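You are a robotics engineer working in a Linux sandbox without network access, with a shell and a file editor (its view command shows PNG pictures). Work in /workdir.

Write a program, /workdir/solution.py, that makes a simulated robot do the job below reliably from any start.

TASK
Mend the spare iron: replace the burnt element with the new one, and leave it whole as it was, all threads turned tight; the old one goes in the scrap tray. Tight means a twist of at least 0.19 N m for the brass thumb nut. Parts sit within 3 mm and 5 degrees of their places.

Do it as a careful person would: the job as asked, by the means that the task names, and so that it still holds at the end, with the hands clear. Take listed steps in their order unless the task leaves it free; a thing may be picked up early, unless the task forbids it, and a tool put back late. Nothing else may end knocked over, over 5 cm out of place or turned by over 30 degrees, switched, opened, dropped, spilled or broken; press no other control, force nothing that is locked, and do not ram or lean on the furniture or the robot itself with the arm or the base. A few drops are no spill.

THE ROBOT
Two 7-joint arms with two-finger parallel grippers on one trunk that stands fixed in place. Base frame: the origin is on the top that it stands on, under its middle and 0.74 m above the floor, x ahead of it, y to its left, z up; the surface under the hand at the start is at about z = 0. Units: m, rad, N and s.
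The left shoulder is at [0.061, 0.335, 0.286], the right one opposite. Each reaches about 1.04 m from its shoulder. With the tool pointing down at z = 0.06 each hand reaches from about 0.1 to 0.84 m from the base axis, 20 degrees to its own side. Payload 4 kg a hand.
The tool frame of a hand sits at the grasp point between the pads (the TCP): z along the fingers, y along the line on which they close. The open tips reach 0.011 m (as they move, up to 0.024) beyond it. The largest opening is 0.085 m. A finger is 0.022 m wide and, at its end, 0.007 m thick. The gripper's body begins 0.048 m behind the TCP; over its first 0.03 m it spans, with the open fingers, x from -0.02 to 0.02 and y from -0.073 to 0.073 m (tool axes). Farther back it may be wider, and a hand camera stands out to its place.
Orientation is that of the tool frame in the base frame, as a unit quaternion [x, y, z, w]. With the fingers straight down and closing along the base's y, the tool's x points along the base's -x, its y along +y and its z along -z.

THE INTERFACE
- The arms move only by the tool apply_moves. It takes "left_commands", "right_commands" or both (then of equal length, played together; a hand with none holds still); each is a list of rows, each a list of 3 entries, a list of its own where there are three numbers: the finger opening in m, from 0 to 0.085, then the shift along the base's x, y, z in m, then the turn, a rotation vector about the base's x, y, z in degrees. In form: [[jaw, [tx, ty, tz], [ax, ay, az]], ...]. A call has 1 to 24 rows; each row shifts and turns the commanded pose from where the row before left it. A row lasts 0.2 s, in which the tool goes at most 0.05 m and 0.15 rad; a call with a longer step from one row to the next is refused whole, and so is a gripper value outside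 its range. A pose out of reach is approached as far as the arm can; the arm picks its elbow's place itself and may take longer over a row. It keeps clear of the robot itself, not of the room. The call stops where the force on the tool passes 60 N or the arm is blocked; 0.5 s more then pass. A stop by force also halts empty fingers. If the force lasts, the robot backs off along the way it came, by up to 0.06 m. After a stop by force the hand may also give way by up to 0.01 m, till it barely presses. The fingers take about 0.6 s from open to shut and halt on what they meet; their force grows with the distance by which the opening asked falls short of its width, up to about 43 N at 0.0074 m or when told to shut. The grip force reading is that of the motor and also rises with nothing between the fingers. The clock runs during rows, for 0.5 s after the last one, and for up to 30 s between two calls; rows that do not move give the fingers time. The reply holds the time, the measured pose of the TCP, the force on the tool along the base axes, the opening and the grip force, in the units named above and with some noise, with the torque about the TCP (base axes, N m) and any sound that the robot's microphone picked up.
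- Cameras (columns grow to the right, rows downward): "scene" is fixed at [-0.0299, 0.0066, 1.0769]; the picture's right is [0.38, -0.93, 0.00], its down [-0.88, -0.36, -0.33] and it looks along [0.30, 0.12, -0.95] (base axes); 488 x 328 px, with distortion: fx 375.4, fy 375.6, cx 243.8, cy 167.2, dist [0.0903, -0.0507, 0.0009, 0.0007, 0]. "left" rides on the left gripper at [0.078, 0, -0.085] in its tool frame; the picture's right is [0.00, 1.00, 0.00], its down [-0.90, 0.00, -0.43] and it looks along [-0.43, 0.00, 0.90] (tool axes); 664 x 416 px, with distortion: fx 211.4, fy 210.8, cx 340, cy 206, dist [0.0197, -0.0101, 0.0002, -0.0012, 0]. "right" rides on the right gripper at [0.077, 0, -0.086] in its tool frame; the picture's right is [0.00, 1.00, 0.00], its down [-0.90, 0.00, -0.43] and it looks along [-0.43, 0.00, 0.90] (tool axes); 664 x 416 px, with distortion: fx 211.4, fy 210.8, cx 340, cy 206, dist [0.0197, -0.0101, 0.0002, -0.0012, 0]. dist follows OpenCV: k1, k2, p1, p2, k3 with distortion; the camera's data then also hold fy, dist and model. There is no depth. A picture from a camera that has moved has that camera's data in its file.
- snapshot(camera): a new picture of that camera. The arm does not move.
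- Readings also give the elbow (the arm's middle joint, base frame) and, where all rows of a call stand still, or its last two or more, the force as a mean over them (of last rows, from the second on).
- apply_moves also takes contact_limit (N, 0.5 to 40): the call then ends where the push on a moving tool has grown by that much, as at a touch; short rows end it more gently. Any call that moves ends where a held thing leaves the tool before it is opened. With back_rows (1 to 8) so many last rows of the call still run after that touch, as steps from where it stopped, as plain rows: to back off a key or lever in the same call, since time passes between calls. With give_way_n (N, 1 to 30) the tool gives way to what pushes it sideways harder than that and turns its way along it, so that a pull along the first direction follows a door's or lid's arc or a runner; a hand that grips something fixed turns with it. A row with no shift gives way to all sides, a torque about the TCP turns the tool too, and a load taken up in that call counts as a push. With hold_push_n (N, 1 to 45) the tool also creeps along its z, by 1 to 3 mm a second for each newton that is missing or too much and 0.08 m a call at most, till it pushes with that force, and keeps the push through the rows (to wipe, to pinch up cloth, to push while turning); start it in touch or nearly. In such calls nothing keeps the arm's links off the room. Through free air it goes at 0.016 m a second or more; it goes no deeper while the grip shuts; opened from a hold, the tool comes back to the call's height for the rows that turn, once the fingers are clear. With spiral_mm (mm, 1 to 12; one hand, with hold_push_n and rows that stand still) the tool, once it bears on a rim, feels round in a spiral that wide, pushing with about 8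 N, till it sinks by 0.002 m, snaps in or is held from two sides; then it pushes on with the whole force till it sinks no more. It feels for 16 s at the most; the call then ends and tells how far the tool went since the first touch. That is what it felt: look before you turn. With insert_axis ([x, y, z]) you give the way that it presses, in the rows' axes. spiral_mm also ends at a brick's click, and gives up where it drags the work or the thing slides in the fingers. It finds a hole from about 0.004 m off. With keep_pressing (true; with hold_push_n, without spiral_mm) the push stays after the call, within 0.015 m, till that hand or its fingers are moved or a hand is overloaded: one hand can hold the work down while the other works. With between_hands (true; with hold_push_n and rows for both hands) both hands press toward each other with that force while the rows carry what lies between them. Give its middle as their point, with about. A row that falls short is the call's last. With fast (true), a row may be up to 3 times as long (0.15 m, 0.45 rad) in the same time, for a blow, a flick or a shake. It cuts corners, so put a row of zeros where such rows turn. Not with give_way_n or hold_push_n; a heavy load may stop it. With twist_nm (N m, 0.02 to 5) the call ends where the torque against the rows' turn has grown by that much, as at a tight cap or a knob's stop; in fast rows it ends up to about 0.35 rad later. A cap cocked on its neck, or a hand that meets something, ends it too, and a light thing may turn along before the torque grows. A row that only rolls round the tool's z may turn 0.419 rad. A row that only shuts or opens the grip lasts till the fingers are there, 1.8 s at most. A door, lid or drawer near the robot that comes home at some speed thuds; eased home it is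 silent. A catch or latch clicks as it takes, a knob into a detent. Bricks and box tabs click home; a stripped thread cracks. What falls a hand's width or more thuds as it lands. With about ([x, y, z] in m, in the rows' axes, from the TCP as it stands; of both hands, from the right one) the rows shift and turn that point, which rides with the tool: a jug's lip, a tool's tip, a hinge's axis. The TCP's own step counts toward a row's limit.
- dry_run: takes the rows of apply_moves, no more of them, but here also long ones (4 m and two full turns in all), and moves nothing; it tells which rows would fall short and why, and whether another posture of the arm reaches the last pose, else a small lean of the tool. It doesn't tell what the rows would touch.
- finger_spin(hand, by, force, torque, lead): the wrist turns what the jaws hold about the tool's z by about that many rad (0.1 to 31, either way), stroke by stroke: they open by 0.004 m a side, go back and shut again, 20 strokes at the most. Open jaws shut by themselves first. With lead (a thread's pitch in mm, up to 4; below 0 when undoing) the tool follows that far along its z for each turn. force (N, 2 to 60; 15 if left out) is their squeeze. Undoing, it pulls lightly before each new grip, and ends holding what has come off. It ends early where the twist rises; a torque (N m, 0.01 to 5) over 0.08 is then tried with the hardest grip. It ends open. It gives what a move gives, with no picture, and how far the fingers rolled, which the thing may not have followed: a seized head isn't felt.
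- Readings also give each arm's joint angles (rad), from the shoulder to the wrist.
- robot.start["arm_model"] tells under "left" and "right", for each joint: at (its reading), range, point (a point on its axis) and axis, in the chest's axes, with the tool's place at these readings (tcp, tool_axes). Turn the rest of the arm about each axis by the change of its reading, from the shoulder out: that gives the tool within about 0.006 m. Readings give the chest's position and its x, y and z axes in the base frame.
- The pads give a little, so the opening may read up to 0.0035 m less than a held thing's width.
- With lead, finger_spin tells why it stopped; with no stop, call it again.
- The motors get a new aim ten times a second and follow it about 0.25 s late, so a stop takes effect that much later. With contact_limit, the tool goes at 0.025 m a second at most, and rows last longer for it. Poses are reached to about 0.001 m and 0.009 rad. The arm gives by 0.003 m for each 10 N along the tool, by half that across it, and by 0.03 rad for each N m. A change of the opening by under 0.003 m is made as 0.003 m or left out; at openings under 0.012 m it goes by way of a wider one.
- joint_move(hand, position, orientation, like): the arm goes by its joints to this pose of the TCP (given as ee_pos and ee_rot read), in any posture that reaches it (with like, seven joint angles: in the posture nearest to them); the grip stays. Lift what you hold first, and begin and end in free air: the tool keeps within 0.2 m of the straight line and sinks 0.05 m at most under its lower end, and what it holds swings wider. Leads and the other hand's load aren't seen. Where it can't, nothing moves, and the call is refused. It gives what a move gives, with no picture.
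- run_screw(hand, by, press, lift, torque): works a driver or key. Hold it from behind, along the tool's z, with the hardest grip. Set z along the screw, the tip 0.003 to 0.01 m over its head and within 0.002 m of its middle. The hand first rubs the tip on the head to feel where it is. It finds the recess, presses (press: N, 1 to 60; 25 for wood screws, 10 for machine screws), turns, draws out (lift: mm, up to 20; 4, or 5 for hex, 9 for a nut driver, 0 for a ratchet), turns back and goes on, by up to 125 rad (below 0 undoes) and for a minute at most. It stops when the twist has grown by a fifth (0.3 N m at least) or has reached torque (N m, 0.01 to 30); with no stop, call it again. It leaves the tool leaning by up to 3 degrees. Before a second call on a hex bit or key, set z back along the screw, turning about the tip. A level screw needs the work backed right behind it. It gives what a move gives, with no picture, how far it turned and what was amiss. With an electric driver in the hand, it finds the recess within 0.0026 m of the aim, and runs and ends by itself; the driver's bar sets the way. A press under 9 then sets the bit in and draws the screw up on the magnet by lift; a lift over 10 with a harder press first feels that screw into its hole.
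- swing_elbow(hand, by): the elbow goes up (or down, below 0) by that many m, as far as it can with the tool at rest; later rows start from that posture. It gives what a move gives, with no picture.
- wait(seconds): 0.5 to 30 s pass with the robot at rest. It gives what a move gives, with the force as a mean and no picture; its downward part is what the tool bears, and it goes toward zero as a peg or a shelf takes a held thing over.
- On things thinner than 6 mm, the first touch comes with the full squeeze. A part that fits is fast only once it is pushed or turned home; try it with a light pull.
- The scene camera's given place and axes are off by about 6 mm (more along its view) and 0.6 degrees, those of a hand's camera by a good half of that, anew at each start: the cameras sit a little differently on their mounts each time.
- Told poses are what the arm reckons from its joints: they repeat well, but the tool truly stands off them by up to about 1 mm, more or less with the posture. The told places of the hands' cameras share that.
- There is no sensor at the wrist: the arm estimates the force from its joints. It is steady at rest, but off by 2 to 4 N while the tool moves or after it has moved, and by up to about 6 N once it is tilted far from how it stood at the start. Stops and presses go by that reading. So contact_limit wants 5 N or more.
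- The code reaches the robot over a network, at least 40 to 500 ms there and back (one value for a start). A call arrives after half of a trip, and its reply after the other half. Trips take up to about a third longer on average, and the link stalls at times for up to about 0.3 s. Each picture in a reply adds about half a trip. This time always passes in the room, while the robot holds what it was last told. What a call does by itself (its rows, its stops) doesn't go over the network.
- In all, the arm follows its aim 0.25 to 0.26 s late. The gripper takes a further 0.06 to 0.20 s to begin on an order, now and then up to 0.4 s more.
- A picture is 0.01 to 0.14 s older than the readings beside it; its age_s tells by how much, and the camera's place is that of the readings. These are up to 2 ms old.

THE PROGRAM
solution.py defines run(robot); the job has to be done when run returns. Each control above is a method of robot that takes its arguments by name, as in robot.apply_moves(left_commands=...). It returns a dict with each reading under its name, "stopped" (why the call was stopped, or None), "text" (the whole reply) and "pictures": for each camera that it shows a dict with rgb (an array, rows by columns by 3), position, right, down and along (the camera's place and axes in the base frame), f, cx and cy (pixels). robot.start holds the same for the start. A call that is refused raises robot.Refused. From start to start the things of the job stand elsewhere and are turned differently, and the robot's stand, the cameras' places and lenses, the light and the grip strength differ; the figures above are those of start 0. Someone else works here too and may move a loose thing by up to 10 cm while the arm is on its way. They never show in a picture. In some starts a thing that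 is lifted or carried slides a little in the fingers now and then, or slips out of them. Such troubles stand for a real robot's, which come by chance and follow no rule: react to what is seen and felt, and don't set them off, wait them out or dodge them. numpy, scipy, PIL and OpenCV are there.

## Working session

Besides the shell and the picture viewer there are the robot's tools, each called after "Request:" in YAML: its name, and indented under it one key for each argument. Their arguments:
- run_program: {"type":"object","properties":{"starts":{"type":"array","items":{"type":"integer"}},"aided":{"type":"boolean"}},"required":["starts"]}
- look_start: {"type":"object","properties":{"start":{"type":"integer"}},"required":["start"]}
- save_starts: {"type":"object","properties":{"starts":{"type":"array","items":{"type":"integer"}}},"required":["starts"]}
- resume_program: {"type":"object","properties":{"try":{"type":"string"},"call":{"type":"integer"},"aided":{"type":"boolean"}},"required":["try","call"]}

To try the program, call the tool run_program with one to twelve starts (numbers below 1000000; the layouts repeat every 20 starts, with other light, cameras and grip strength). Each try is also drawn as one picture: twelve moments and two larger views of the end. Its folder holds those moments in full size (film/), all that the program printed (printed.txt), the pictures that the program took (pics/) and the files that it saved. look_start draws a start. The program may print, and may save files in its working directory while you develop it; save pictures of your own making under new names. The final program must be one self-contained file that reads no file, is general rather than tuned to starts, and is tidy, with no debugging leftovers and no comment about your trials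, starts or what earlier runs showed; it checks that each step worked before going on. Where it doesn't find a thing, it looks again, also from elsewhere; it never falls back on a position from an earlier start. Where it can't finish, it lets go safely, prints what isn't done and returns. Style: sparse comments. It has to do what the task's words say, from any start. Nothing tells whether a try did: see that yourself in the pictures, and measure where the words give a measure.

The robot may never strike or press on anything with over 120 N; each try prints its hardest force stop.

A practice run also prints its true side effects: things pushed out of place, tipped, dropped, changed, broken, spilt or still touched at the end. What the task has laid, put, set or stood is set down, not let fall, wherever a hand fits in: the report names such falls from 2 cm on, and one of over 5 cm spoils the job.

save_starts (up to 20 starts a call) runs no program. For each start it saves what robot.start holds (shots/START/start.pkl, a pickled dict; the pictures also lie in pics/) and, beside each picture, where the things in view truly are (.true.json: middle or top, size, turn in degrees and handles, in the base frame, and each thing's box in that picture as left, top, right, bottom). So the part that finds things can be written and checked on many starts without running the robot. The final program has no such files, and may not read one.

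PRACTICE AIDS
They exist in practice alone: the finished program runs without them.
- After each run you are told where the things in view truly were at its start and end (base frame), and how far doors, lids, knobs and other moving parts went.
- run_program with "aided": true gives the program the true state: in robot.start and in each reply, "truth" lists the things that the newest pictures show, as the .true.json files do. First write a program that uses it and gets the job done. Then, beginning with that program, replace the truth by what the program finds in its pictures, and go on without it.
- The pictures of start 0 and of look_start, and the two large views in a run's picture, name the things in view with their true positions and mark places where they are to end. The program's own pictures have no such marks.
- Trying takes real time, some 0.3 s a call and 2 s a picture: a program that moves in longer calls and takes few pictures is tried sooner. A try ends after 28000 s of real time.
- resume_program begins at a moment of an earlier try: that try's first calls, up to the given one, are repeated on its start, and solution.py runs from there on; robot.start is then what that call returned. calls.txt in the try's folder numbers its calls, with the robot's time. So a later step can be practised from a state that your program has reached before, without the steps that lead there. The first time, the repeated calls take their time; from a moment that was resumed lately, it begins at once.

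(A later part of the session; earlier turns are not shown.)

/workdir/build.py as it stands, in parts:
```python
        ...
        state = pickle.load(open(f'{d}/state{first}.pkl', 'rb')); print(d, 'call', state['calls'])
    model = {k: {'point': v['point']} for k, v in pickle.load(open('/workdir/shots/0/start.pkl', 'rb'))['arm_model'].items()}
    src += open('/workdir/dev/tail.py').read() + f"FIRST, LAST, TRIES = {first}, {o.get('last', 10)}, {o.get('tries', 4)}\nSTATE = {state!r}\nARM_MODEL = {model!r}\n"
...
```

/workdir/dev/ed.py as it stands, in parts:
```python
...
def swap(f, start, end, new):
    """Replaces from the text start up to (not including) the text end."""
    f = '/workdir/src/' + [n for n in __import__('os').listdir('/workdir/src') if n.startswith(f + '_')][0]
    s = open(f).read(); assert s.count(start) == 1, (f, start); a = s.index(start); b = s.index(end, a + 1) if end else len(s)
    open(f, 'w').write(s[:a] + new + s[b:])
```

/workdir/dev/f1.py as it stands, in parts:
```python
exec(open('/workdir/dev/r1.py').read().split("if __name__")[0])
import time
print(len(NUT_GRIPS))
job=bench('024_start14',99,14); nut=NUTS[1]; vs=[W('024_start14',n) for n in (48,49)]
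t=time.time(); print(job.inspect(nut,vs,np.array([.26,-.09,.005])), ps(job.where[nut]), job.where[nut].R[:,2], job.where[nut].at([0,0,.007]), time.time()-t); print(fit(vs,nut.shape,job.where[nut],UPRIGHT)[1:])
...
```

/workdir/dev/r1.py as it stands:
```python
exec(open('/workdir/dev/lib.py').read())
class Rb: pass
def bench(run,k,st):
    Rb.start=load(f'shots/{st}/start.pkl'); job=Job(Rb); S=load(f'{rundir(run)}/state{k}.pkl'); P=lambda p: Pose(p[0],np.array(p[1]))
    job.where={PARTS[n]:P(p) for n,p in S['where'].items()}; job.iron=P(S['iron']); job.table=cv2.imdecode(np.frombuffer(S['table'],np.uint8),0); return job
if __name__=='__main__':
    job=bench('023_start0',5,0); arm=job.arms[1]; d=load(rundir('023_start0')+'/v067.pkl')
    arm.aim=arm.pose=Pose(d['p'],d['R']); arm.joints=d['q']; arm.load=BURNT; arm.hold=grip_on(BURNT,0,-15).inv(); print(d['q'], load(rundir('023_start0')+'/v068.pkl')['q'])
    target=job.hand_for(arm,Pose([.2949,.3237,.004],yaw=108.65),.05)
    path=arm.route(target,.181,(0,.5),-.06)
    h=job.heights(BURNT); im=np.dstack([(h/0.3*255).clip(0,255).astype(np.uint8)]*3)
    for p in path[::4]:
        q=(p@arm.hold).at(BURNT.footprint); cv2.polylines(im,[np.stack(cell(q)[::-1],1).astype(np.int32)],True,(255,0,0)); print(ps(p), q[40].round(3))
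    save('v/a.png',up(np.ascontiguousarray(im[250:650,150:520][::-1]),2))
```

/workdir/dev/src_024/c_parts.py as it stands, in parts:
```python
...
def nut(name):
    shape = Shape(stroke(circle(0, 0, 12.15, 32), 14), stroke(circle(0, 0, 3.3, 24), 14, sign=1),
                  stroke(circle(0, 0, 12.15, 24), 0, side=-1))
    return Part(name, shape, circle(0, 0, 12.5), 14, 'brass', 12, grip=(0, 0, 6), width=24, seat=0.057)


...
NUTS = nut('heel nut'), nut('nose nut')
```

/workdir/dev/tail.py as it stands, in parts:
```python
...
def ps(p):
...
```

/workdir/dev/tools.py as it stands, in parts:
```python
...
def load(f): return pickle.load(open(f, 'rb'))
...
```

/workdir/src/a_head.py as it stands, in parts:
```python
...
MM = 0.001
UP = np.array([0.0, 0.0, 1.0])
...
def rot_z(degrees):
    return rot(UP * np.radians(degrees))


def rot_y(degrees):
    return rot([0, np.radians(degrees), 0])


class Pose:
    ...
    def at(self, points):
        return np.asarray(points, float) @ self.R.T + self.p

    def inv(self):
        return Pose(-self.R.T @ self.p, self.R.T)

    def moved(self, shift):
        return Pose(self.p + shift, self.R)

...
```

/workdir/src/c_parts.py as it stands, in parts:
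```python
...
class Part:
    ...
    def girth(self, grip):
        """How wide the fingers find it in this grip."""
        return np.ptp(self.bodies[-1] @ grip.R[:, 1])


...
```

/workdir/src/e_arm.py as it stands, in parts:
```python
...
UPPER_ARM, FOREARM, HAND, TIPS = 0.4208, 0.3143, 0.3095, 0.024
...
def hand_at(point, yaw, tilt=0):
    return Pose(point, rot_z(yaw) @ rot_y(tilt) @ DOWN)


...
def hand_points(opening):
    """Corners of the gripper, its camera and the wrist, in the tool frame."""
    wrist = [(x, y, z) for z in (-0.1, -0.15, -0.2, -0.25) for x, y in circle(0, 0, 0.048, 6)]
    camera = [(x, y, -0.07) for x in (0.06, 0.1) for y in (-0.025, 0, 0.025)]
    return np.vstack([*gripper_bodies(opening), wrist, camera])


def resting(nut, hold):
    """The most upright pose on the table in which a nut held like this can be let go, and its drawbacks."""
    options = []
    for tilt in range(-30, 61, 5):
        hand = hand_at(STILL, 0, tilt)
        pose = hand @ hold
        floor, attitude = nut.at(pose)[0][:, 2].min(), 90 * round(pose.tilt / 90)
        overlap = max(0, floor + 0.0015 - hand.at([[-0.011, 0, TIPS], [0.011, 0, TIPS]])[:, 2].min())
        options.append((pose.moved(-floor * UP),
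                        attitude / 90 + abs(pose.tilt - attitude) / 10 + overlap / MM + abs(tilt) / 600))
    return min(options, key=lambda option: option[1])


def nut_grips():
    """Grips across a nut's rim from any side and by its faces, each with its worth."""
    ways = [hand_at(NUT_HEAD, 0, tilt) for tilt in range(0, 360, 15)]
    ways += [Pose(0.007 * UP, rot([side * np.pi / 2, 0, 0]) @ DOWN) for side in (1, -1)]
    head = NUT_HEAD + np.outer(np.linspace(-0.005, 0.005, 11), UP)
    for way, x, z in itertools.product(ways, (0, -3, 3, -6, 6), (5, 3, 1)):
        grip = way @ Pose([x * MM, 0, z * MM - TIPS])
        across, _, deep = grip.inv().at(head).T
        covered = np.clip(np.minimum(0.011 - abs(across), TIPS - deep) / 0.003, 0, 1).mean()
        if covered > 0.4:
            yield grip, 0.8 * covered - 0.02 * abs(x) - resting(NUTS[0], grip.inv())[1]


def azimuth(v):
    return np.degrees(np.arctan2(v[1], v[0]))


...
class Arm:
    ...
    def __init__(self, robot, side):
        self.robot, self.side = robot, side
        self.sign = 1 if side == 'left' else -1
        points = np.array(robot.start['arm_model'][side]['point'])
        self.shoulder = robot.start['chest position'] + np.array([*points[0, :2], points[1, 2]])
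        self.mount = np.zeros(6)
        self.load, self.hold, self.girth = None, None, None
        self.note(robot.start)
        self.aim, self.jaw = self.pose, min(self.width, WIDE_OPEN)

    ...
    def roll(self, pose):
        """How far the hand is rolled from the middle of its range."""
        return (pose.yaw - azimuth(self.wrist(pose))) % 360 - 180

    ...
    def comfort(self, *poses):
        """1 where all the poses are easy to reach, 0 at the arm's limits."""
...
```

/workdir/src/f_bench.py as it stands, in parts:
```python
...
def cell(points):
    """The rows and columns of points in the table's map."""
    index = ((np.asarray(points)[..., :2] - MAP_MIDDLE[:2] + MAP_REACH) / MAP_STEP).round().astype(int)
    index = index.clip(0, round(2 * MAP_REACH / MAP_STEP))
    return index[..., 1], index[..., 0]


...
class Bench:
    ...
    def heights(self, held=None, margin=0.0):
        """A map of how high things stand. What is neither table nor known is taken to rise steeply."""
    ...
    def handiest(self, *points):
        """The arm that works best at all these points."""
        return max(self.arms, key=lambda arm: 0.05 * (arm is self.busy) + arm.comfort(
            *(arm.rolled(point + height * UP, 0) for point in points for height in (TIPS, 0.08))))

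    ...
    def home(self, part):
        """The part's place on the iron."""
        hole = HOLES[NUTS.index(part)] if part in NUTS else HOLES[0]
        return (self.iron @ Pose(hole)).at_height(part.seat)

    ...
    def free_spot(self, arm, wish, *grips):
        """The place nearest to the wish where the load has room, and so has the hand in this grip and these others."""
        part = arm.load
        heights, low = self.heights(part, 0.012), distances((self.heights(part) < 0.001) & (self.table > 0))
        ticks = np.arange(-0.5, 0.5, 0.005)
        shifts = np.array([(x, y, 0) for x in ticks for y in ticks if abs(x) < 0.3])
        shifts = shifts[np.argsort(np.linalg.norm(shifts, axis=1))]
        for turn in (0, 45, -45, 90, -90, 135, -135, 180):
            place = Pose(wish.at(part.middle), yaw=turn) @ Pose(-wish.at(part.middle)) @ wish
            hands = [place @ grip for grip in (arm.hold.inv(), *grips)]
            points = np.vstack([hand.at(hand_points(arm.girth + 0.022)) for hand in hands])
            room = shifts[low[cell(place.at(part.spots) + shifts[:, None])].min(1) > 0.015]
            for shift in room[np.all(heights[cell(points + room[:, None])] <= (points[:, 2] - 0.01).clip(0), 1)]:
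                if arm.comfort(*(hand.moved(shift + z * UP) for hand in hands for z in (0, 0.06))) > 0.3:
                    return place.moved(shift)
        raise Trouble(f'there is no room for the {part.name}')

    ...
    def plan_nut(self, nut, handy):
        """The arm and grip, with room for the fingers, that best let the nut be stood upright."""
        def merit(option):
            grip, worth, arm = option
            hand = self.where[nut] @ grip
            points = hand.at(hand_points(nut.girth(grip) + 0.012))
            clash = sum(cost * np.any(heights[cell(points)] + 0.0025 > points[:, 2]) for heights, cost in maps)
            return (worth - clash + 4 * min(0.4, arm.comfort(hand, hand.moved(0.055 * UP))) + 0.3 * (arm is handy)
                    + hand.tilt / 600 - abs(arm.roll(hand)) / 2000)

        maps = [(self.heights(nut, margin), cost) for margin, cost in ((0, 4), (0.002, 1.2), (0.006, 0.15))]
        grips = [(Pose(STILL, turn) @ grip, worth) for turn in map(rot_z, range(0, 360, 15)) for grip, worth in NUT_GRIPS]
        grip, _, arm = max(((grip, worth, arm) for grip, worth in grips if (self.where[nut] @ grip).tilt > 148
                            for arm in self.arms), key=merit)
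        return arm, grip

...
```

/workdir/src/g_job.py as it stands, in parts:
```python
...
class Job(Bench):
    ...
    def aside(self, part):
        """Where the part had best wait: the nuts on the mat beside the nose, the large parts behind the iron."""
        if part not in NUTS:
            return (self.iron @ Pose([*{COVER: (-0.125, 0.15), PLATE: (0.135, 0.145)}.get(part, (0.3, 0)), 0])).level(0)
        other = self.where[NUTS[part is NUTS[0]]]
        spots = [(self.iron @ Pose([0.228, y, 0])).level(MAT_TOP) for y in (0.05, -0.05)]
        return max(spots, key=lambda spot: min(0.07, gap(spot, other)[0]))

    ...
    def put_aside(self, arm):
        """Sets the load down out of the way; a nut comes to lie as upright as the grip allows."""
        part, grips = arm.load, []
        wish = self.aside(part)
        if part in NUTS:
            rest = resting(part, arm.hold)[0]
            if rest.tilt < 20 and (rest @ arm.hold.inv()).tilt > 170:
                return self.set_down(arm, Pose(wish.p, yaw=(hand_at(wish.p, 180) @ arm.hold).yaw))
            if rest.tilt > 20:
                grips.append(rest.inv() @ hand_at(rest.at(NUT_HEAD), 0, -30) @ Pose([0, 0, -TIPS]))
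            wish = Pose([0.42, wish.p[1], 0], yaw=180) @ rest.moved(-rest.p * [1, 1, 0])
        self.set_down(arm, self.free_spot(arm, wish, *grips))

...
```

```bash
cd /workdir && cat > dev/f2.py <<'EOF'
exec(open('/workdir/dev/r1.py').read().split("if __name__")[0])
import time
rng=np.random.default_rng(int(sys.argv[1]))
for case in range(int(sys.argv[2])):
    run,st,k=[('024_start14',14,3),('024_start0',0,9),('024_start2',2,9),('024_start9',9,3),('024_start10',10,10)][case%5]
    job=bench(run,k,st); nut=NUTS[1]
    h=job.heights(nut,0.012)
    while True:
        p=job.iron.at([0.1,0,0])+rng.normal(0,0.09,3); z=h[cell(p)]
        if z<0.0095 and job.table[cell(p)]: break
    att=rng.choice([0,90,90,180]); R=rot_z(rng.uniform(0,360))@rot_y(att); pose=Pose([p[0],p[1],0],R); pose=pose.moved((z-nut.at(pose)[0][:,2].min())*UP)
    job.where[nut]=pose; print('---',run,k,ps(pose),'in iron',(job.iron.inv().at(pose.p)*1e3).round(0))
    def set_down(a,t):
        job.where[nut]=t; a.load=None; hand=t@a.hold.inv(); print('     set',ps(t),'hand',ps(hand),'roll %.0f comfort %.2f'%(a.roll(hand),a.comfort(hand)))
    job.set_down=set_down
    for n in range(8):
        t=time.time(); handy=job.handiest(job.home(nut).p,job.aside(nut).p)
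        arm,grip=job.plan_nut(nut,handy); hand=job.where[nut]@grip
        ready=arm is handy and grip.tilt>179 and np.hypot(*grip.p[:2])<MM
        print('  ',arm.side,'grip',ps(grip),'hand',ps(hand),'girth %.3f roll %.0f comfort %.2f'%(nut.girth(grip),arm.roll(hand),arm.comfort(hand)),'ready' if ready else '','%.1fs'%(time.time()-t))
        if ready: break
        arm.load,arm.hold,arm.girth=nut,grip.inv(),nut.girth(grip)
        try: job.put_aside(arm)
        except Trouble as e: print('   TROUBLE',e); break
EOF
time python dev/f2.py 0 10
```

```text
Traceback (most recent call last):
  File "/workdir/dev/f2.py", line 6, in <module>
    job=bench(run,k,st); nut=NUTS[1]
  File "<string>", line 4, in bench
  File "/workdir/dev/tools.py", line 20, in load
    def load(f): return pickle.load(open(f, 'rb'))
                                    ~~~~^^^^^^^^^
FileNotFoundError: [Errno 2] No such file or directory: '/workdir/runs/024_start14/state3.pkl'

real	0m0.674s
user	0m0.840s
sys	0m0.028s
```

```bash
cd /workdir && sed -i "s/('024_start14',14,3)/('024_start14',14,99)/" dev/f2.py && time python dev/f2.py 0 10
```

```text
--- 024_start14 99 (398.7 107.6 12.4 y-66.29 t90.00) in iron [ 16. 118.  -8.]
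   left grip (-18.4 0.0 23.1 y180.00 t120.00) hand (408.0 86.4 30.8 y113.71 t150.00) girth 0.025 roll -23 comfort 1.00  0.2s
     set (435.0 -121.1 0.0 y-0.00 t0.00) hand (416.6 -121.1 23.1 y180.00 t120.00) roll 79 comfort 0.52
   left grip (0.0 0.0 28.0 y135.00 t180.00) hand (435.0 -121.1 28.0 y135.00 t180.00) girth 0.025 roll 5 comfort 1.00 ready 0.7s
--- 024_start0 9 (285.5 -135.8 14.0 y-97.32 t180.00) in iron [309.   3.  -6.]
   left grip (-0.0 0.0 -12.0 y150.00 t0.00) hand (285.5 -135.8 26.0 y112.68 t180.00) girth 0.025 roll -3 comfort 1.00  0.7s
     set (380.0 -114.6 14.0 y-30.00 t180.00) hand (380.0 -114.6 26.0 y180.00 t180.00) roll 54 comfort 1.00
   left grip (-0.0 -0.0 -12.0 y-150.00 t0.00) hand (380.0 -114.6 26.0 y120.00 t180.00) girth 0.025 roll -6 comfort 1.00  0.7s
     set (380.0 -114.6 14.0 y30.00 t180.00) hand (380.0 -114.6 26.0 y180.00 t180.00) roll 54 comfort 1.00
   left grip (-0.0 -0.0 -12.0 y-90.00 t0.00) hand (380.0 -114.6 26.0 y120.00 t180.00) girth 0.025 roll -6 comfort 1.00  0.7s
     set (380.0 -114.6 14.0 y90.00 t180.00) hand (380.0 -114.6 26.0 y180.00 t180.00) roll 54 comfort 1.00
   left grip (0.0 -0.0 -12.0 y-30.00 t0.00) hand (380.0 -114.6 26.0 y120.00 t180.00) girth 0.025 roll -6 comfort 1.00  0.7s
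     set (380.0 -114.6 14.0 y150.00 t180.00) hand (380.0 -114.6 26.0 y180.00 t180.00) roll 54 comfort 1.00
   left grip (0.0 0.0 -12.0 y30.00 t0.00) hand (380.0 -114.6 26.0 y120.00 t180.00) girth 0.025 roll -6 comfort 1.00  0.7s
     set (380.0 -114.6 14.0 y-150.00 t180.00) hand (380.0 -114.6 26.0 y180.00 t180.00) roll 54 comfort 1.00
   left grip (0.0 0.0 -12.0 y90.00 t0.00) hand (380.0 -114.6 26.0 y120.00 t180.00) girth 0.025 roll -6 comfort 1.00  0.8s
     set (380.0 -114.6 14.0 y-90.00 t180.00) hand (380.0 -114.6 26.0 y180.00 t180.00) roll 54 comfort 1.00
   left grip (-0.0 0.0 -12.0 y150.00 t0.00) hand (380.0 -114.6 26.0 y120.00 t180.00) girth 0.025 roll -6 comfort 1.00  0.8s
     set (380.0 -114.6 14.0 y-30.00 t180.00) hand (380.0 -114.6 26.0 y180.00 t180.00) roll 54 comfort 1.00
   left grip (-0.0 -0.0 -12.0 y-150.00 t0.00) hand (380.0 -114.6 26.0 y120.00 t180.00) girth 0.025 roll -6 comfort 1.00  0.8s
     set (380.0 -114.6 14.0 y30.00 t180.00) hand (380.0 -114.6 26.0 y180.00 t180.00) roll 54 comfort 1.00
--- 024_start2 9 (162.9 -175.9 9.0 y152.17 t0.00) in iron [149. -66. -11.]
   left grip (0.0 0.0 28.0 y-135.00 t180.00) hand (162.9 -175.9 37.0 y17.17 t180.00) girth 0.025 roll -84 comfort 1.00 ready 0.8s
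--- 024_start9 3 (213.0 -161.3 21.4 y-125.83 t90.00) in iron [183. -67.   1.]
   left grip (-19.0 0.0 7.0 y-90.00 t90.00) hand (208.9 -166.9 40.4 y144.17 t180.00) girth 0.014 roll 37 comfort 1.00  0.2s
     set (385.0 -151.2 12.4 y-90.00 t90.00) hand (385.0 -158.2 31.4 y180.00 t180.00) roll 56 comfort 1.00
   left grip (-19.0 0.0 7.0 y-90.00 t90.00) hand (385.0 -158.2 31.4 y180.00 t180.00) girth 0.014 roll 56 comfort 1.00  0.2s
     set (385.0 -151.2 12.4 y-90.00 t90.00) hand (385.0 -158.2 31.4 y180.00 t180.00) roll 56 comfort 1.00
   left grip (-19.0 0.0 7.0 y-90.00 t90.00) hand (385.0 -158.2 31.4 y180.00 t180.00) girth 0.014 roll 56 comfort 1.00  0.2s
     set (385.0 -151.2 12.4 y-90.00 t90.00) hand (385.0 -158.2 31.4 y180.00 t180.00) roll 56 comfort 1.00
   left grip (-19.0 0.0 7.0 y-90.00 t90.00) hand (385.0 -158.2 31.4 y180.00 t180.00) girth 0.014 roll 56 comfort 1.00  0.2s
     set (385.0 -151.2 12.4 y-90.00 t90.00) hand (385.0 -158.2 31.4 y180.00 t180.00) roll 56 comfort 1.00
   left grip (-19.0 0.0 7.0 y-90.00 t90.00) hand (385.0 -158.2 31.4 y180.00 t180.00) girth 0.014 roll 56 comfort 1.00  0.2s
     set (385.0 -151.2 12.4 y-90.00 t90.00) hand (385.0 -158.2 31.4 y180.00 t180.00) roll 56 comfort 1.00
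   left grip (-19.0 0.0 7.0 y-90.00 t90.00) hand (385.0 -158.2 31.4 y180.00 t180.00) girth 0.014 roll 56 comfort 1.00  0.2s
     set (385.0 -151.2 12.4 y-90.00 t90.00) hand (385.0 -158.2 31.4 y180.00 t180.00) roll 56 comfort 1.00
   left grip (-19.0 0.0 7.0 y-90.00 t90.00) hand (385.0 -158.2 31.4 y180.00 t180.00) girth 0.014 roll 56 comfort 1.00  0.2s
     set (385.0 -151.2 12.4 y-90.00 t90.00) hand (385.0 -158.2 31.4 y180.00 t180.00) roll 56 comfort 1.00
   left grip (-19.0 0.0 7.0 y-90.00 t90.00) hand (385.0 -158.2 31.4 y180.00 t180.00) girth 0.014 roll 56 comfort 1.00  0.2s
     set (385.0 -151.2 12.4 y-90.00 t90.00) hand (385.0 -158.2 31.4 y180.00 t180.00) roll 56 comfort 1.00
--- 024_start10 10 (187.8 -39.9 12.4 y-170.87 t90.00) in iron [118. -91.  -8.]
   left grip (-19.0 0.0 9.0 y180.00 t90.00) hand (178.9 -41.3 31.4 y9.13 t180.00) girth 0.025 roll -99 comfort 1.00  0.2s
     set (390.0 -143.8 12.4 y-0.00 t90.00) hand (399.0 -143.8 31.4 y180.00 t180.00) roll 54 comfort 1.00
   right grip (-18.4 0.0 23.1 y180.00 t120.00) hand (413.1 -143.8 30.8 y180.00 t150.00) girth 0.025 roll -20 comfort 1.00  0.2s
     set (500.0 -123.8 0.0 y-0.00 t0.00) hand (481.6 -123.8 23.1 y180.00 t120.00) roll -53 comfort 0.55
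   left grip (0.0 0.0 28.0 y90.00 t180.00) hand (500.0 -123.8 28.0 y90.00 t180.00) girth 0.025 roll -44 comfort 1.00 ready 0.8s
--- 024_start14 99 (351.9 156.7 21.4 y115.87 t90.00) in iron [-34.  72.   1.]
   left grip (-19.0 0.0 7.0 y90.00 t90.00) hand (348.8 163.0 40.4 y-154.13 t180.00) girth 0.014 roll 56 comfort 1.00  0.2s
     set (385.0 -106.1 12.4 y90.00 t90.00) hand (385.0 -99.1 31.4 y180.00 t180.00) roll 53 comfort 1.00
   left grip (-19.0 0.0 7.0 y90.00 t90.00) hand (385.0 -99.1 31.4 y180.00 t180.00) girth 0.014 roll 53 comfort 1.00  0.2s
     set (385.0 -106.1 12.4 y90.00 t90.00) hand (385.0 -99.1 31.4 y180.00 t180.00) roll 53 comfort 1.00
   left grip (-19.0 0.0 7.0 y90.00 t90.00) hand (385.0 -99.1 31.4 y180.00 t180.00) girth 0.014 roll 53 comfort 1.00  0.2s
     set (385.0 -106.1 12.4 y90.00 t90.00) hand (385.0 -99.1 31.4 y180.00 t180.00) roll 53 comfort 1.00
   left grip (-19.0 0.0 7.0 y90.00 t90.00) hand (385.0 -99.1 31.4 y180.00 t180.00) girth 0.014 roll 53 comfort 1.00  0.2s
     set (385.0 -106.1 12.4 y90.00 t90.00) hand (385.0 -99.1 31.4 y180.00 t180.00) roll 53 comfort 1.00
   left grip (-19.0 0.0 7.0 y90.00 t90.00) hand (385.0 -99.1 31.4 y180.00 t180.00) girth 0.014 roll 53 comfort 1.00  0.2s
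     set (385.0 -106.1 12.4 y90.00 t90.00) hand (385.0 -99.1 31.4 y180.00 t180.00) roll 53 comfort 1.00
   left grip (-19.0 0.0 7.0 y90.00 t90.00) hand (385.0 -99.1 31.4 y180.00 t180.00) girth 0.014 roll 53 comfort 1.00  0.2s
     set (385.0 -106.1 12.4 y90.00 t90.00) hand (385.0 -99.1 31.4 y180.00 t180.00) roll 53 comfort 1.00
   left grip (-19.0 0.0 7.0 y90.00 t90.00) hand (385.0 -99.1 31.4 y180.00 t180.00) girth 0.014 roll 53 comfort 1.00  0.2s
     set (385.0 -106.1 12.4 y90.00 t90.00) hand (385.0 -99.1 31.4 y180.00 t180.00) roll 53 comfort 1.00
   left grip (-19.0 0.0 7.0 y90.00 t90.00) hand (385.0 -99.1 31.4 y180.00 t180.00) girth 0.014 roll 53 comfort 1.00  0.2s
     set (385.0 -106.1 12.4 y90.00 t90.00) hand (385.0 -99.1 31.4 y180.00 t180.00) roll 53 comfort 1.00
--- 024_start0 9 (402.9 143.8 12.4 y81.78 t90.00) in iron [ 30. 121.  -8.]
   left grip (-18.4 0.0 23.1 y180.00 t120.00) hand (406.2 166.7 30.8 y-98.22 t150.00) girth 0.025 roll 83 comfort 1.00  0.2s
     set (440.0 -74.6 0.0 y-0.00 t0.00) hand (421.6 -74.6 23.1 y180.00 t120.00) roll 77 comfort 0.60
   left grip (0.0 0.0 28.0 y135.00 t180.00) hand (440.0 -74.6 28.0 y135.00 t180.00) girth 0.025 roll 2 comfort 1.00 ready 0.7s
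--- 024_start2 9 (405.2 35.2 14.0 y-76.64 t180.00) in iron [-62. 176.  -6.]
   left grip (-0.0 0.0 -12.0 y150.00 t0.00) hand (405.2 35.2 26.0 y133.36 t180.00) girth 0.025 roll -6 comfort 1.00  0.7s
     set (340.0 -199.9 14.0 y-30.00 t180.00) hand (340.0 -199.9 26.0 y180.00 t180.00) roll 62 comfort 1.00
   left grip (-0.0 -0.0 -12.0 y-150.00 t0.00) hand (340.0 -199.9 26.0 y120.00 t180.00) girth 0.025 roll 2 comfort 1.00  0.8s
     set (340.0 -199.9 14.0 y30.00 t180.00) hand (340.0 -199.9 26.0 y180.00 t180.00) roll 62 comfort 1.00
   left grip (-0.0 -0.0 -12.0 y-90.00 t0.00) hand (340.0 -199.9 26.0 y120.00 t180.00) girth 0.025 roll 2 comfort 1.00  0.7s
     set (340.0 -199.9 14.0 y90.00 t180.00) hand (340.0 -199.9 26.0 y180.00 t180.00) roll 62 comfort 1.00
   left grip (0.0 -0.0 -12.0 y-30.00 t0.00) hand (340.0 -199.9 26.0 y120.00 t180.00) girth 0.025 roll 2 comfort 1.00  0.7s
     set (340.0 -199.9 14.0 y150.00 t180.00) hand (340.0 -199.9 26.0 y180.00 t180.00) roll 62 comfort 1.00
   left grip (0.0 0.0 -12.0 y30.00 t0.00) hand (340.0 -199.9 26.0 y120.00 t180.00) girth 0.025 roll 2 comfort 1.00  0.7s
     set (340.0 -199.9 14.0 y-150.00 t180.00) hand (340.0 -199.9 26.0 y180.00 t180.00) roll 62 comfort 1.00
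   left grip (0.0 0.0 -12.0 y90.00 t0.00) hand (340.0 -199.9 26.0 y120.00 t180.00) girth 0.025 roll 2 comfort 1.00  0.8s
     set (340.0 -199.9 14.0 y-90.00 t180.00) hand (340.0 -199.9 26.0 y180.00 t180.00) roll 62 comfort 1.00
   left grip (-0.0 0.0 -12.0 y150.00 t0.00) hand (340.0 -199.9 26.0 y120.00 t180.00) girth 0.025 roll 2 comfort 1.00  0.7s
     set (340.0 -199.9 14.0 y-30.00 t180.00) hand (340.0 -199.9 26.0 y180.00 t180.00) roll 62 comfort 1.00
   left grip (-0.0 -0.0 -12.0 y-150.00 t0.00) hand (340.0 -199.9 26.0 y120.00 t180.00) girth 0.025 roll 2 comfort 1.00  0.7s
     set (340.0 -199.9 14.0 y30.00 t180.00) hand (340.0 -199.9 26.0 y180.00 t180.00) roll 62 comfort 1.00
--- 024_start9 3 (171.2 -78.7 12.4 y54.10 t90.00) in iron [ 101. -109.   -8.]
   left grip (-20.3 5.4 9.0 y-15.00 t90.00) hand (172.0 -68.2 32.7 y54.10 t165.00) girth 0.025 roll -44 comfort 1.00  0.2s
     set (390.0 -161.2 12.3 y180.00 t90.00) hand (381.0 -161.2 33.3 y180.00 t180.00) roll 57 comfort 1.00
   left grip (-18.4 4.9 7.0 y-105.00 t90.00) hand (383.0 -161.2 31.3 y90.00 t180.00) girth 0.014 roll -33 comfort 1.00  0.2s
     set (385.0 -151.2 12.3 y-90.00 t90.00) hand (385.0 -158.2 31.3 y180.00 t180.00) roll 56 comfort 1.00
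   left grip (-18.4 4.9 7.0 y-105.00 t90.00) hand (385.0 -158.2 31.3 y180.00 t180.00) girth 0.014 roll 56 comfort 1.00  0.2s
     set (385.0 -151.2 12.3 y-90.00 t90.00) hand (385.0 -158.2 31.3 y180.00 t180.00) roll 56 comfort 1.00
   left grip (-18.4 4.9 7.0 y-105.00 t90.00) hand (385.0 -158.2 31.3 y180.00 t180.00) girth 0.014 roll 56 comfort 1.00  0.2s
     set (385.0 -151.2 12.3 y-90.00 t90.00) hand (385.0 -158.2 31.3 y180.00 t180.00) roll 56 comfort 1.00
   left grip (-18.4 4.9 7.0 y-105.00 t90.00) hand (385.0 -158.2 31.3 y180.00 t180.00) girth 0.014 roll 56 comfort 1.00  0.2s
     set (385.0 -151.2 12.3 y-90.00 t90.00) hand (385.0 -158.2 31.3 y180.00 t180.00) roll 56 comfort 1.00
   left grip (-18.4 4.9 7.0 y-105.00 t90.00) hand (385.0 -158.2 31.3 y180.00 t180.00) girth 0.014 roll 56 comfort 1.00  0.2s
     set (385.0 -151.2 12.3 y-90.00 t90.00) hand (385.0 -158.2 31.3 y180.00 t180.00) roll 56 comfort 1.00
   left grip (-18.4 4.9 7.0 y-105.00 t90.00) hand (385.0 -158.2 31.3 y180.00 t180.00) girth 0.014 roll 56 comfort 1.00  0.2s
     set (385.0 -151.2 12.3 y-90.00 t90.00) hand (385.0 -158.2 31.3 y180.00 t180.00) roll 56 comfort 1.00
   left grip (-18.4 4.9 7.0 y-105.00 t90.00) hand (385.0 -158.2 31.3 y180.00 t180.00) girth 0.014 roll 56 comfort 1.00  0.2s
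     set (385.0 -151.2 12.3 y-90.00 t90.00) hand (385.0 -158.2 31.3 y180.00 t180.00) roll 56 comfort 1.00
--- 024_start10 10 (435.2 -65.7 12.4 y-118.08 t90.00) in iron [145. 156.  -8.]
   left grip (-18.4 0.0 23.1 y180.00 t120.00) hand (424.3 -86.1 30.8 y61.92 t150.00) girth 0.025 roll -56 comfort 1.00  0.2s
     set (430.0 -168.8 0.0 y-0.00 t0.00) hand (411.6 -168.8 23.1 y180.00 t120.00) roll 80 comfort 0.46
   left grip (0.0 0.0 28.0 y120.00 t180.00) hand (430.0 -168.8 28.0 y120.00 t180.00) girth 0.025 roll -7 comfort 1.00 ready 0.8s
real	0m27.249s
user	0m26.549s
sys	0m0.896s
```

```bash
cd /workdir && python - <<'EOF'
import sys; sys.path.insert(0,'dev'); from ed import *
sub('e', "attitude / 90 + abs(pose.tilt - attitude) / 10 + overlap / MM + abs(tilt) / 600))", "attitude / 60 + abs(pose.tilt - attitude) / 10 + overlap / MM + abs(tilt) / 600))")
sub('e', "(0, -3, 3, -6, 6), (5, 3, 1))", "(0, -3, 3, -6, 6), (5, 3, 1, -1))")
sub('e', "if covered > 0.4:", "if covered > 0.3:")
sub('f', "((0, 4), (0.002, 1.2), (0.006, 0.15))", "((0, 6), (0.002, 1.8), (0.006, 0.15))")
sub('f', "for z in (0, 0.06))) > 0.3:", "for z in (0, 0.06))) > 0.4:")
sub('g', "grips.append(rest.inv() @ hand_at(rest.at(NUT_HEAD), 0, -30) @ Pose([0, 0, -TIPS]))",
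 "next_hand = hand_at(rest.at(NUT_HEAD), azimuth(-rest.R[:, 2] + [MM, 0, 0]), -30) @ Pose([0, 0, -TIPS])\n                grips.append(rest.inv() @ next_hand)")
import pickle
m=pickle.load(open('shots/0/start.pkl','rb'))['arm_model']
for k,v in m['left'].items(): print(k,v)
EOF
time python dev/f2.py 0 10 | cut -c1-150
```

```text
at [0.12462, 0.24504, 0.53093, 1.62473, -0.12828, 1.30481, -2.71538]
range [[-3.05433, 3.05433], [-2.19911, 2.19911], [-3.05433, 3.05433], [0.03491, 2.53073], [-3.05433, 3.05433], [-2.04204, 2.04204], [-3.05433, 3.05433]]
point [[0.06, 0.33, -0.1283], [0.0607, 0.3353, 0.0], [0.1121, 0.3353, 0.2041], [0.1652, 0.3231, 0.4074], [0.3508, 0.4005, 0.3522], [0.4439, 0.4427, 0.3245], [0.4443, 0.4426, 0.1571]]
axis [[0.0, 0.0, -1.0], [0.1243, 0.9923, 0.0], [0.2408, -0.0302, 0.9701], [-0.3802, 0.9167, 0.1228], [0.8788, 0.3995, -0.2612], [-0.414, 0.9103, -0.0006], [0.0019, 0.0002, -1.0]]
slides [False, False, False, False, False, False, False]
tcp [0.4446, 0.4426, 0.015]
tool_axes [[-1.0, -0.0006, -0.0019], [-0.0006, 1.0, 0.0002], [0.0019, 0.0002, -1.0]]
--- 024_start14 99 (398.7 107.6 12.4 y-66.29 t90.00) in iron [ 16. 118.  -8.]
   left grip (-18.4 0.0 23.1 y180.00 t120.00) hand (408.0 86.4 30.8 y113.71 t150.00) girth 0.025 roll -23 comfort 1.00  0.3s
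     set (435.0 -121.1 0.0 y-0.00 t0.00) hand (416.6 -121.1 23.1 y180.00 t120.00) roll 79 comfort 0.52
   left grip (0.0 0.0 28.0 y135.00 t180.00) hand (435.0 -121.1 28.0 y135.00 t180.00) girth 0.025 roll 5 comfort 1.00 ready 0.8s
--- 024_start0 9 (285.5 -135.8 14.0 y-97.32 t180.00) in iron [309.   3.  -6.]
   left grip (-0.0 0.0 -12.0 y150.00 t0.00) hand (285.5 -135.8 26.0 y112.68 t180.00) girth 0.025 roll -3 comfort 1.00  0.9s
     set (380.0 -114.6 14.0 y-30.00 t180.00) hand (380.0 -114.6 26.0 y180.00 t180.00) roll 54 comfort 1.00
   left grip (-0.0 -0.0 -12.0 y-150.00 t0.00) hand (380.0 -114.6 26.0 y120.00 t180.00) girth 0.025 roll -6 comfort 1.00  0.9s
     set (380.0 -114.6 14.0 y30.00 t180.00) hand (380.0 -114.6 26.0 y180.00 t180.00) roll 54 comfort 1.00
   left grip (-0.0 -0.0 -12.0 y-90.00 t0.00) hand (380.0 -114.6 26.0 y120.00 t180.00) girth 0.025 roll -6 comfort 1.00  0.9s
     set (380.0 -114.6 14.0 y90.00 t180.00) hand (380.0 -114.6 26.0 y180.00 t180.00) roll 54 comfort 1.00
   left grip (0.0 -0.0 -12.0 y-30.00 t0.00) hand (380.0 -114.6 26.0 y120.00 t180.00) girth 0.025 roll -6 comfort 1.00  0.9s
     set (380.0 -114.6 14.0 y150.00 t180.00) hand (380.0 -114.6 26.0 y180.00 t180.00) roll 54 comfort 1.00
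   left grip (0.0 0.0 -12.0 y30.00 t0.00) hand (380.0 -114.6 26.0 y120.00 t180.00) girth 0.025 roll -6 comfort 1.00  0.9s
     set (380.0 -114.6 14.0 y-150.00 t180.00) hand (380.0 -114.6 26.0 y180.00 t180.00) roll 54 comfort 1.00
   left grip (0.0 0.0 -12.0 y90.00 t0.00) hand (380.0 -114.6 26.0 y120.00 t180.00) girth 0.025 roll -6 comfort 1.00  0.9s
     set (380.0 -114.6 14.0 y-90.00 t180.00) hand (380.0 -114.6 26.0 y180.00 t180.00) roll 54 comfort 1.00
   left grip (-0.0 0.0 -12.0 y150.00 t0.00) hand (380.0 -114.6 26.0 y120.00 t180.00) girth 0.025 roll -6 comfort 1.00  0.9s
     set (380.0 -114.6 14.0 y-30.00 t180.00) hand (380.0 -114.6 26.0 y180.00 t180.00) roll 54 comfort 1.00
   left grip (-0.0 -0.0 -12.0 y-150.00 t0.00) hand (380.0 -114.6 26.0 y120.00 t180.00) girth 0.025 roll -6 comfort 1.00  0.9s
     set (380.0 -114.6 14.0 y30.00 t180.00) hand (380.0 -114.6 26.0 y180.00 t180.00) roll 54 comfort 1.00
--- 024_start2 9 (162.9 -175.9 9.0 y152.17 t0.00) in iron [149. -66. -11.]
   left grip (0.0 0.0 28.0 y-135.00 t180.00) hand (162.9 -175.9 37.0 y17.17 t180.00) girth 0.025 roll -84 comfort 1.00 ready 0.8s
--- 024_start9 3 (213.0 -161.3 21.4 y-125.83 t90.00) in iron [183. -67.   1.]
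   left grip (-19.0 0.0 7.0 y-90.00 t90.00) hand (208.9 -166.9 40.4 y144.17 t180.00) girth 0.014 roll 37 comfort 1.00  0.3s
     set (400.0 -91.2 12.4 y-90.00 t90.00) hand (400.0 -98.2 31.4 y180.00 t180.00) roll 52 comfort 1.00
   left grip (-18.4 0.0 23.1 y180.00 t120.00) hand (400.0 -114.3 30.8 y90.00 t150.00) girth 0.025 roll -30 comfort 0.44  0.3s
     set (440.0 -226.2 0.0 y-0.00 t0.00) hand (421.6 -226.2 23.1 y180.00 t120.00) roll 80 comfort 0.46
   left grip (0.0 0.0 28.0 y120.00 t180.00) hand (440.0 -226.2 28.0 y120.00 t180.00) girth 0.025 roll -4 comfort 0.63 ready 0.9s
--- 024_start10 10 (187.8 -39.9 12.4 y-170.87 t90.00) in iron [118. -91.  -8.]
   left grip (-19.0 0.0 9.0 y180.00 t90.00) hand (178.9 -41.3 31.4 y9.13 t180.00) girth 0.025 roll -99 comfort 1.00  0.3s
     set (390.0 -133.8 12.4 y-0.00 t90.00) hand (399.0 -133.8 31.4 y180.00 t180.00) roll 54 comfort 1.00
   left grip (-18.4 0.0 23.1 y180.00 t120.00) hand (413.1 -133.8 30.8 y180.00 t150.00) girth 0.025 roll 42 comfort 0.46  0.3s
     set (430.0 -168.8 0.0 y-0.00 t0.00) hand (411.6 -168.8 23.1 y180.00 t120.00) roll 80 comfort 0.46
   left grip (0.0 0.0 28.0 y120.00 t180.00) hand (430.0 -168.8 28.0 y120.00 t180.00) girth 0.025 roll -7 comfort 1.00 ready 0.9s
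--- 024_start14 99 (351.9 156.7 21.4 y115.87 t90.00) in iron [-34.  72.   1.]
   right grip (-16.9 0.0 25.7 y180.00 t120.00) hand (340.7 179.9 38.3 y-64.13 t150.00) girth 0.025 roll 44 comfort 0.52  0.3s
     set (485.0 -91.1 0.0 y-0.00 t0.00) hand (468.1 -91.1 25.7 y180.00 t120.00) roll -60 comfort 0.81
   left grip (0.0 0.0 28.0 y105.00 t180.00) hand (485.0 -91.1 28.0 y105.00 t180.00) girth 0.025 roll -30 comfort 1.00 ready 0.9s
--- 024_start0 9 (402.9 143.8 12.4 y81.78 t90.00) in iron [ 30. 121.  -8.]
   left grip (-18.4 0.0 23.1 y180.00 t120.00) hand (406.2 166.7 30.8 y-98.22 t150.00) girth 0.025 roll 83 comfort 1.00  0.3s
     set (440.0 -74.6 0.0 y-0.00 t0.00) hand (421.6 -74.6 23.1 y180.00 t120.00) roll 77 comfort 0.60
   left grip (0.0 0.0 28.0 y135.00 t180.00) hand (440.0 -74.6 28.0 y135.00 t180.00) girth 0.025 roll 2 comfort 1.00 ready 0.9s
--- 024_start2 9 (405.2 35.2 14.0 y-76.64 t180.00) in iron [-62. 176.  -6.]
   left grip (-0.0 0.0 -12.0 y150.00 t0.00) hand (405.2 35.2 26.0 y133.36 t180.00) girth 0.025 roll -6 comfort 1.00  0.8s
     set (340.0 -189.9 14.0 y-30.00 t180.00) hand (340.0 -189.9 26.0 y180.00 t180.00) roll 62 comfort 1.00
   left grip (-0.0 -0.0 -12.0 y-150.00 t0.00) hand (340.0 -189.9 26.0 y120.00 t180.00) girth 0.025 roll 2 comfort 1.00  0.9s
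     set (340.0 -189.9 14.0 y30.00 t180.00) hand (340.0 -189.9 26.0 y180.00 t180.00) roll 62 comfort 1.00
   left grip (-0.0 -0.0 -12.0 y-90.00 t0.00) hand (340.0 -189.9 26.0 y120.00 t180.00) girth 0.025 roll 2 comfort 1.00  0.9s
     set (340.0 -189.9 14.0 y90.00 t180.00) hand (340.0 -189.9 26.0 y180.00 t180.00) roll 62 comfort 1.00
   left grip (0.0 -0.0 -12.0 y-30.00 t0.00) hand (340.0 -189.9 26.0 y120.00 t180.00) girth 0.025 roll 2 comfort 1.00  0.9s
     set (340.0 -189.9 14.0 y150.00 t180.00) hand (340.0 -189.9 26.0 y180.00 t180.00) roll 62 comfort 1.00
   left grip (0.0 0.0 -12.0 y30.00 t0.00) hand (340.0 -189.9 26.0 y120.00 t180.00) girth 0.025 roll 2 comfort 1.00  0.9s
     set (340.0 -189.9 14.0 y-150.00 t180.00) hand (340.0 -189.9 26.0 y180.00 t180.00) roll 62 comfort 1.00
   left grip (0.0 0.0 -12.0 y90.00 t0.00) hand (340.0 -189.9 26.0 y120.00 t180.00) girth 0.025 roll 2 comfort 1.00  0.8s
     set (340.0 -189.9 14.0 y-90.00 t180.00) hand (340.0 -189.9 26.0 y180.00 t180.00) roll 62 comfort 1.00
   left grip (-0.0 0.0 -12.0 y150.00 t0.00) hand (340.0 -189.9 26.0 y120.00 t180.00) girth 0.025 roll 2 comfort 1.00  0.8s
     set (340.0 -189.9 14.0 y-30.00 t180.00) hand (340.0 -189.9 26.0 y180.00 t180.00) roll 62 comfort 1.00
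   left grip (-0.0 -0.0 -12.0 y-150.00 t0.00) hand (340.0 -189.9 26.0 y120.00 t180.00) girth 0.025 roll 2 comfort 1.00  0.8s
     set (340.0 -189.9 14.0 y30.00 t180.00) hand (340.0 -189.9 26.0 y180.00 t180.00) roll 62 comfort 1.00
--- 024_start9 3 (171.2 -78.7 12.4 y54.10 t90.00) in iron [ 101. -109.   -8.]
   left grip (-20.3 5.4 9.0 y-15.00 t90.00) hand (172.0 -68.2 32.7 y54.10 t165.00) girth 0.025 roll -44 comfort 1.00  0.3s
     set (405.0 -226.2 12.3 y180.00 t90.00) hand (396.0 -226.2 33.3 y180.00 t180.00) roll 59 comfort 0.97
   left grip (-17.8 4.8 23.1 y165.00 t120.00) hand (381.9 -226.2 30.7 y-0.00 t150.00) girth 0.025 roll -107 comfort 1.00  0.3s
     set (440.0 -226.2 0.0 y15.00 t0.00) hand (421.6 -226.2 23.1 y180.00 t120.00) roll 80 comfort 0.46
   left grip (0.0 0.0 28.0 y105.00 t180.00) hand (440.0 -226.2 28.0 y120.00 t180.00) girth 0.025 roll -4 comfort 0.63 ready 0.8s
--- 024_start10 10 (435.2 -65.7 12.4 y-118.08 t90.00) in iron [145. 156.  -8.]
   left grip (-18.4 0.0 23.1 y180.00 t120.00) hand (424.3 -86.1 30.8 y61.92 t150.00) girth 0.025 roll -56 comfort 1.00  0.3s
     set (430.0 -168.8 0.0 y-0.00 t0.00) hand (411.6 -168.8 23.1 y180.00 t120.00) roll 80 comfort 0.46
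   left grip (0.0 0.0 28.0 y120.00 t180.00) hand (430.0 -168.8 28.0 y120.00 t180.00) girth 0.025 roll -7 comfort 1.00 ready 0.8s
real	0m27.253s
user	0m26.910s
sys	0m0.541s
```

```bash
cd /workdir && cat > dev/f3.py <<'EOF'
exec(open('/workdir/dev/r1.py').read().split("if __name__")[0])
nut=NUTS[0]; pose=Pose([0,0,.014],rot_y(180))
for grip,worth in NUT_GRIPS:
    hand=pose@grip
    if hand.tilt>148 and (hand.R[0,2]*hand.R[0,0]<-0.1 or hand.tilt>179) and abs(hand.R[1,2])<.01:
        r=resting(nut,grip.inv()); low=hand.at(hand_points(.036))[:,2].min()
        if low>0.001: print(ps(hand),'low %.1f worth %.2f'%(low*1e3,worth),'rest',ps(r[0]),'%.2f'%r[1])
EOF
python dev/f3.py
```

```text
(-8.9 0.0 26.4 y-0.00 t150.00) low 1.1 worth -2.29 rest (-10.7 0.0 14.6 y-0.00 t100.00) 2.58
(-6.3 0.0 27.9 y-0.00 t150.00) low 2.6 worth -2.81 rest (6.3 0.0 14.0 y-0.00 t180.00) 3.05
(-6.0 0.0 27.2 y-0.00 t165.00) low 2.2 worth -2.74 rest (-11.2 0.0 15.6 y-0.00 t105.00) 3.10
(-2.5 0.0 26.1 y-0.00 t165.00) low 1.1 worth -3.06 rest (1.5 0.0 15.0 y-0.00 t175.00) 3.52
(-3.1 0.0 28.0 y-0.00 t165.00) low 3.0 worth -2.72 rest (3.1 0.0 14.0 y-0.00 t180.00) 3.02
(-8.9 0.0 26.4 y-0.00 t165.00) low 1.4 worth -2.80 rest (-9.7 0.0 15.6 y-0.00 t105.00) 3.10
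(0.4 0.0 26.8 y-0.00 t165.00) low 1.8 worth -3.12 rest (-1.5 0.0 15.0 y-0.00 t175.00) 3.52
(-0.2 0.0 28.8 y-0.00 t165.00) low 3.8 worth -2.78 rest (0.2 0.0 14.0 y-0.00 t180.00) 3.02
(-0.0 0.0 24.0 y-0.00 t180.00) low 1.1 worth -3.85 rest (0.0 0.0 14.0 y-0.00 t180.00) 4.50
(-0.0 0.0 26.0 y-0.00 t180.00) low 3.1 worth -2.49 rest (0.0 0.0 14.0 y-0.00 t180.00) 3.00
(-0.0 0.0 28.0 y-0.00 t180.00) low 5.1 worth -2.64 rest (0.0 0.0 14.0 y-0.00 t180.00) 3.00
(3.0 0.0 24.0 y-0.00 t180.00) low 1.1 worth -3.91 rest (-3.0 0.0 14.0 y-0.00 t180.00) 4.50
(3.0 0.0 26.0 y-0.00 t180.00) low 3.1 worth -2.55 rest (-3.0 0.0 14.0 y-0.00 t180.00) 3.00
(3.0 0.0 28.0 y-0.00 t180.00) low 5.1 worth -2.70 rest (-3.0 0.0 14.0 y-0.00 t180.00) 3.00
(-3.0 0.0 24.0 y-0.00 t180.00) low 1.1 worth -3.91 rest (3.0 0.0 14.0 y-0.00 t180.00) 4.50
(-3.0 0.0 26.0 y-0.00 t180.00) low 3.1 worth -2.55 rest (3.0 0.0 14.0 y-0.00 t180.00) 3.00
(-3.0 0.0 28.0 y-0.00 t180.00) low 5.1 worth -2.70 rest (3.0 0.0 14.0 y-0.00 t180.00) 3.00
(6.0 0.0 24.0 y-0.00 t180.00) low 1.1 worth -3.70 rest (-4.2 0.0 15.9 y-0.00 t170.00) 4.23
(6.0 0.0 26.0 y-0.00 t180.00) low 3.1 worth -2.61 rest (-6.0 0.0 14.0 y-0.00 t180.00) 3.00
(6.0 0.0 28.0 y-0.00 t180.00) low 5.1 worth -2.76 rest (-6.0 0.0 14.0 y-0.00 t180.00) 3.00
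(-6.0 0.0 24.0 y-0.00 t180.00) low 1.1 worth -3.70 rest (4.2 0.0 15.9 y-0.00 t170.00) 4.23
(-6.0 0.0 26.0 y-0.00 t180.00) low 3.1 worth -2.61 rest (6.0 0.0 14.0 y-0.00 t180.00) 3.00
(-6.0 0.0 28.0 y-0.00 t180.00) low 5.1 worth -2.76 rest (6.0 0.0 14.0 y-0.00 t180.00) 3.00
```

```bash
cd /workdir && python - <<'EOF'
import sys; sys.path.insert(0,'dev'); from ed import *
swap('e', "        overlap = max(0, floor + 0.0015", "    return min(options", """        fall = max(0, floor + 0.002 - hand.at([[-0.011, 0, TIPS], [0.011, 0, TIPS]])[:, 2].min())
        options.append((pose.moved((fall - floor) * UP),
                        attitude / 60 + abs(pose.tilt - attitude) / 10 + 0.1 * fall / MM + abs(tilt) / 600))
""")
sub('e', "(0, -3, 3, -6, 6), (5, 3, 1, -1))", "(0, -3, 3, -6, 6), (5, 3, 1, -1, -2))")
EOF
python dev/f3.py | head -8; time python dev/f2.py 0 10 | cut -c1-150 | sed -n '5,12p;33,45p'
```

```text
(-8.9 0.0 26.4 y-0.00 t150.00) low 1.1 worth -1.53 rest (-12.4 0.0 14.6 y-0.00 t90.00) 1.82
(-6.3 0.0 27.9 y-0.00 t150.00) low 2.6 worth -1.85 rest (-13.9 0.0 17.2 y-0.00 t90.00) 2.08
(-6.0 0.0 27.2 y-0.00 t165.00) low 2.2 worth -2.74 rest (-11.2 0.0 15.6 y-0.00 t105.00) 3.10
(-2.5 0.0 26.1 y-0.00 t165.00) low 1.1 worth -2.77 rest (2.5 0.0 16.0 y-0.00 t180.00) 3.22
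(-3.1 0.0 28.0 y-0.00 t165.00) low 3.0 worth -2.73 rest (3.1 0.0 14.0 y-0.00 t180.00) 3.03
(-8.9 0.0 26.4 y-0.00 t165.00) low 1.4 worth -2.80 rest (-9.7 0.0 15.6 y-0.00 t105.00) 3.10
(0.4 0.0 26.8 y-0.00 t165.00) low 1.8 worth -2.75 rest (-0.4 0.0 15.2 y-0.00 t180.00) 3.14
(-0.2 0.0 28.8 y-0.00 t165.00) low 3.8 worth -2.78 rest (0.2 0.0 14.0 y-0.00 t180.00) 3.02
--- 024_start0 9 (285.5 -135.8 14.0 y-97.32 t180.00) in iron [309.   3.  -6.]
   left grip (-5.5 3.2 -13.9 y150.00 t30.00) hand (287.9 -141.6 27.9 y112.68 t150.00) girth 0.025 roll -2 comfort 0.60  0.8s
     set (485.0 360.4 17.2 y45.00 t90.00) hand (475.2 350.5 23.5 y-135.00 t120.00) roll 82 comfort 0.41
   left grip (-11.7 6.7 23.7 y150.00 t120.00) hand (501.8 377.1 30.7 y-135.00 t150.00) girth 0.025 roll 29 comfort 1.00  0.3s
     set (435.0 -74.6 0.0 y30.00 t0.00) hand (421.5 -74.6 23.7 y180.00 t120.00) roll 77 comfort 0.60
   left grip (0.0 0.0 28.0 y105.00 t180.00) hand (435.0 -74.6 28.0 y135.00 t180.00) girth 0.025 roll 2 comfort 1.00 ready 0.8s
--- 024_start2 9 (162.9 -175.9 9.0 y152.17 t0.00) in iron [149. -66. -11.]
   left grip (0.0 0.0 28.0 y-135.00 t180.00) hand (162.9 -175.9 37.0 y17.17 t180.00) girth 0.025 roll -84 comfort 1.00 ready 0.8s
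--- 024_start2 9 (405.2 35.2 14.0 y-76.64 t180.00) in iron [-62. 176.  -6.]
   left grip (-6.3 0.0 -13.9 y180.00 t30.00) hand (406.6 29.1 27.9 y103.36 t150.00) girth 0.025 roll -27 comfort 1.00  0.8s
     set (505.0 230.1 17.2 y-45.00 t90.00) hand (495.2 239.9 23.5 y135.00 t120.00) roll -67 comfort 0.66
   left grip (-13.5 0.0 23.7 y180.00 t120.00) hand (521.8 213.3 30.7 y135.00 t150.00) girth 0.025 roll -23 comfort 1.00  0.3s
     set (430.0 -244.9 0.0 y-0.00 t0.00) hand (416.5 -244.9 23.7 y180.00 t120.00) roll 81 comfort 0.43
   left grip (0.0 0.0 28.0 y120.00 t180.00) hand (430.0 -244.9 28.0 y120.00 t180.00) girth 0.025 roll -3 comfort 0.49 ready 0.8s
--- 024_start9 3 (171.2 -78.7 12.4 y54.10 t90.00) in iron [ 101. -109.   -8.]
   left grip (-20.3 5.4 9.0 y-15.00 t90.00) hand (172.0 -68.2 32.7 y54.10 t165.00) girth 0.025 roll -44 comfort 1.00  0.3s
     set (405.0 -226.2 12.3 y180.00 t90.00) hand (396.0 -226.2 33.3 y180.00 t180.00) roll 59 comfort 0.97
   left grip (-16.1 4.3 22.1 y165.00 t120.00) hand (382.9 -226.2 29.0 y-0.00 t150.00) girth 0.025 roll -107 comfort 1.00  0.3s
     set (440.0 -226.2 1.4 y15.00 t0.00) hand (423.3 -226.2 23.5 y180.00 t120.00) roll 80 comfort 0.47
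   left grip (0.0 0.0 28.0 y105.00 t180.00) hand (440.0 -226.2 29.4 y120.00 t180.00) girth 0.025 roll -4 comfort 0.63 ready 0.8s
--- 024_start10 10 (435.2 -65.7 12.4 y-118.08 t90.00) in iron [145. 156.  -8.]
real	0m16.760s
user	0m16.684s
sys	0m0.278s
```

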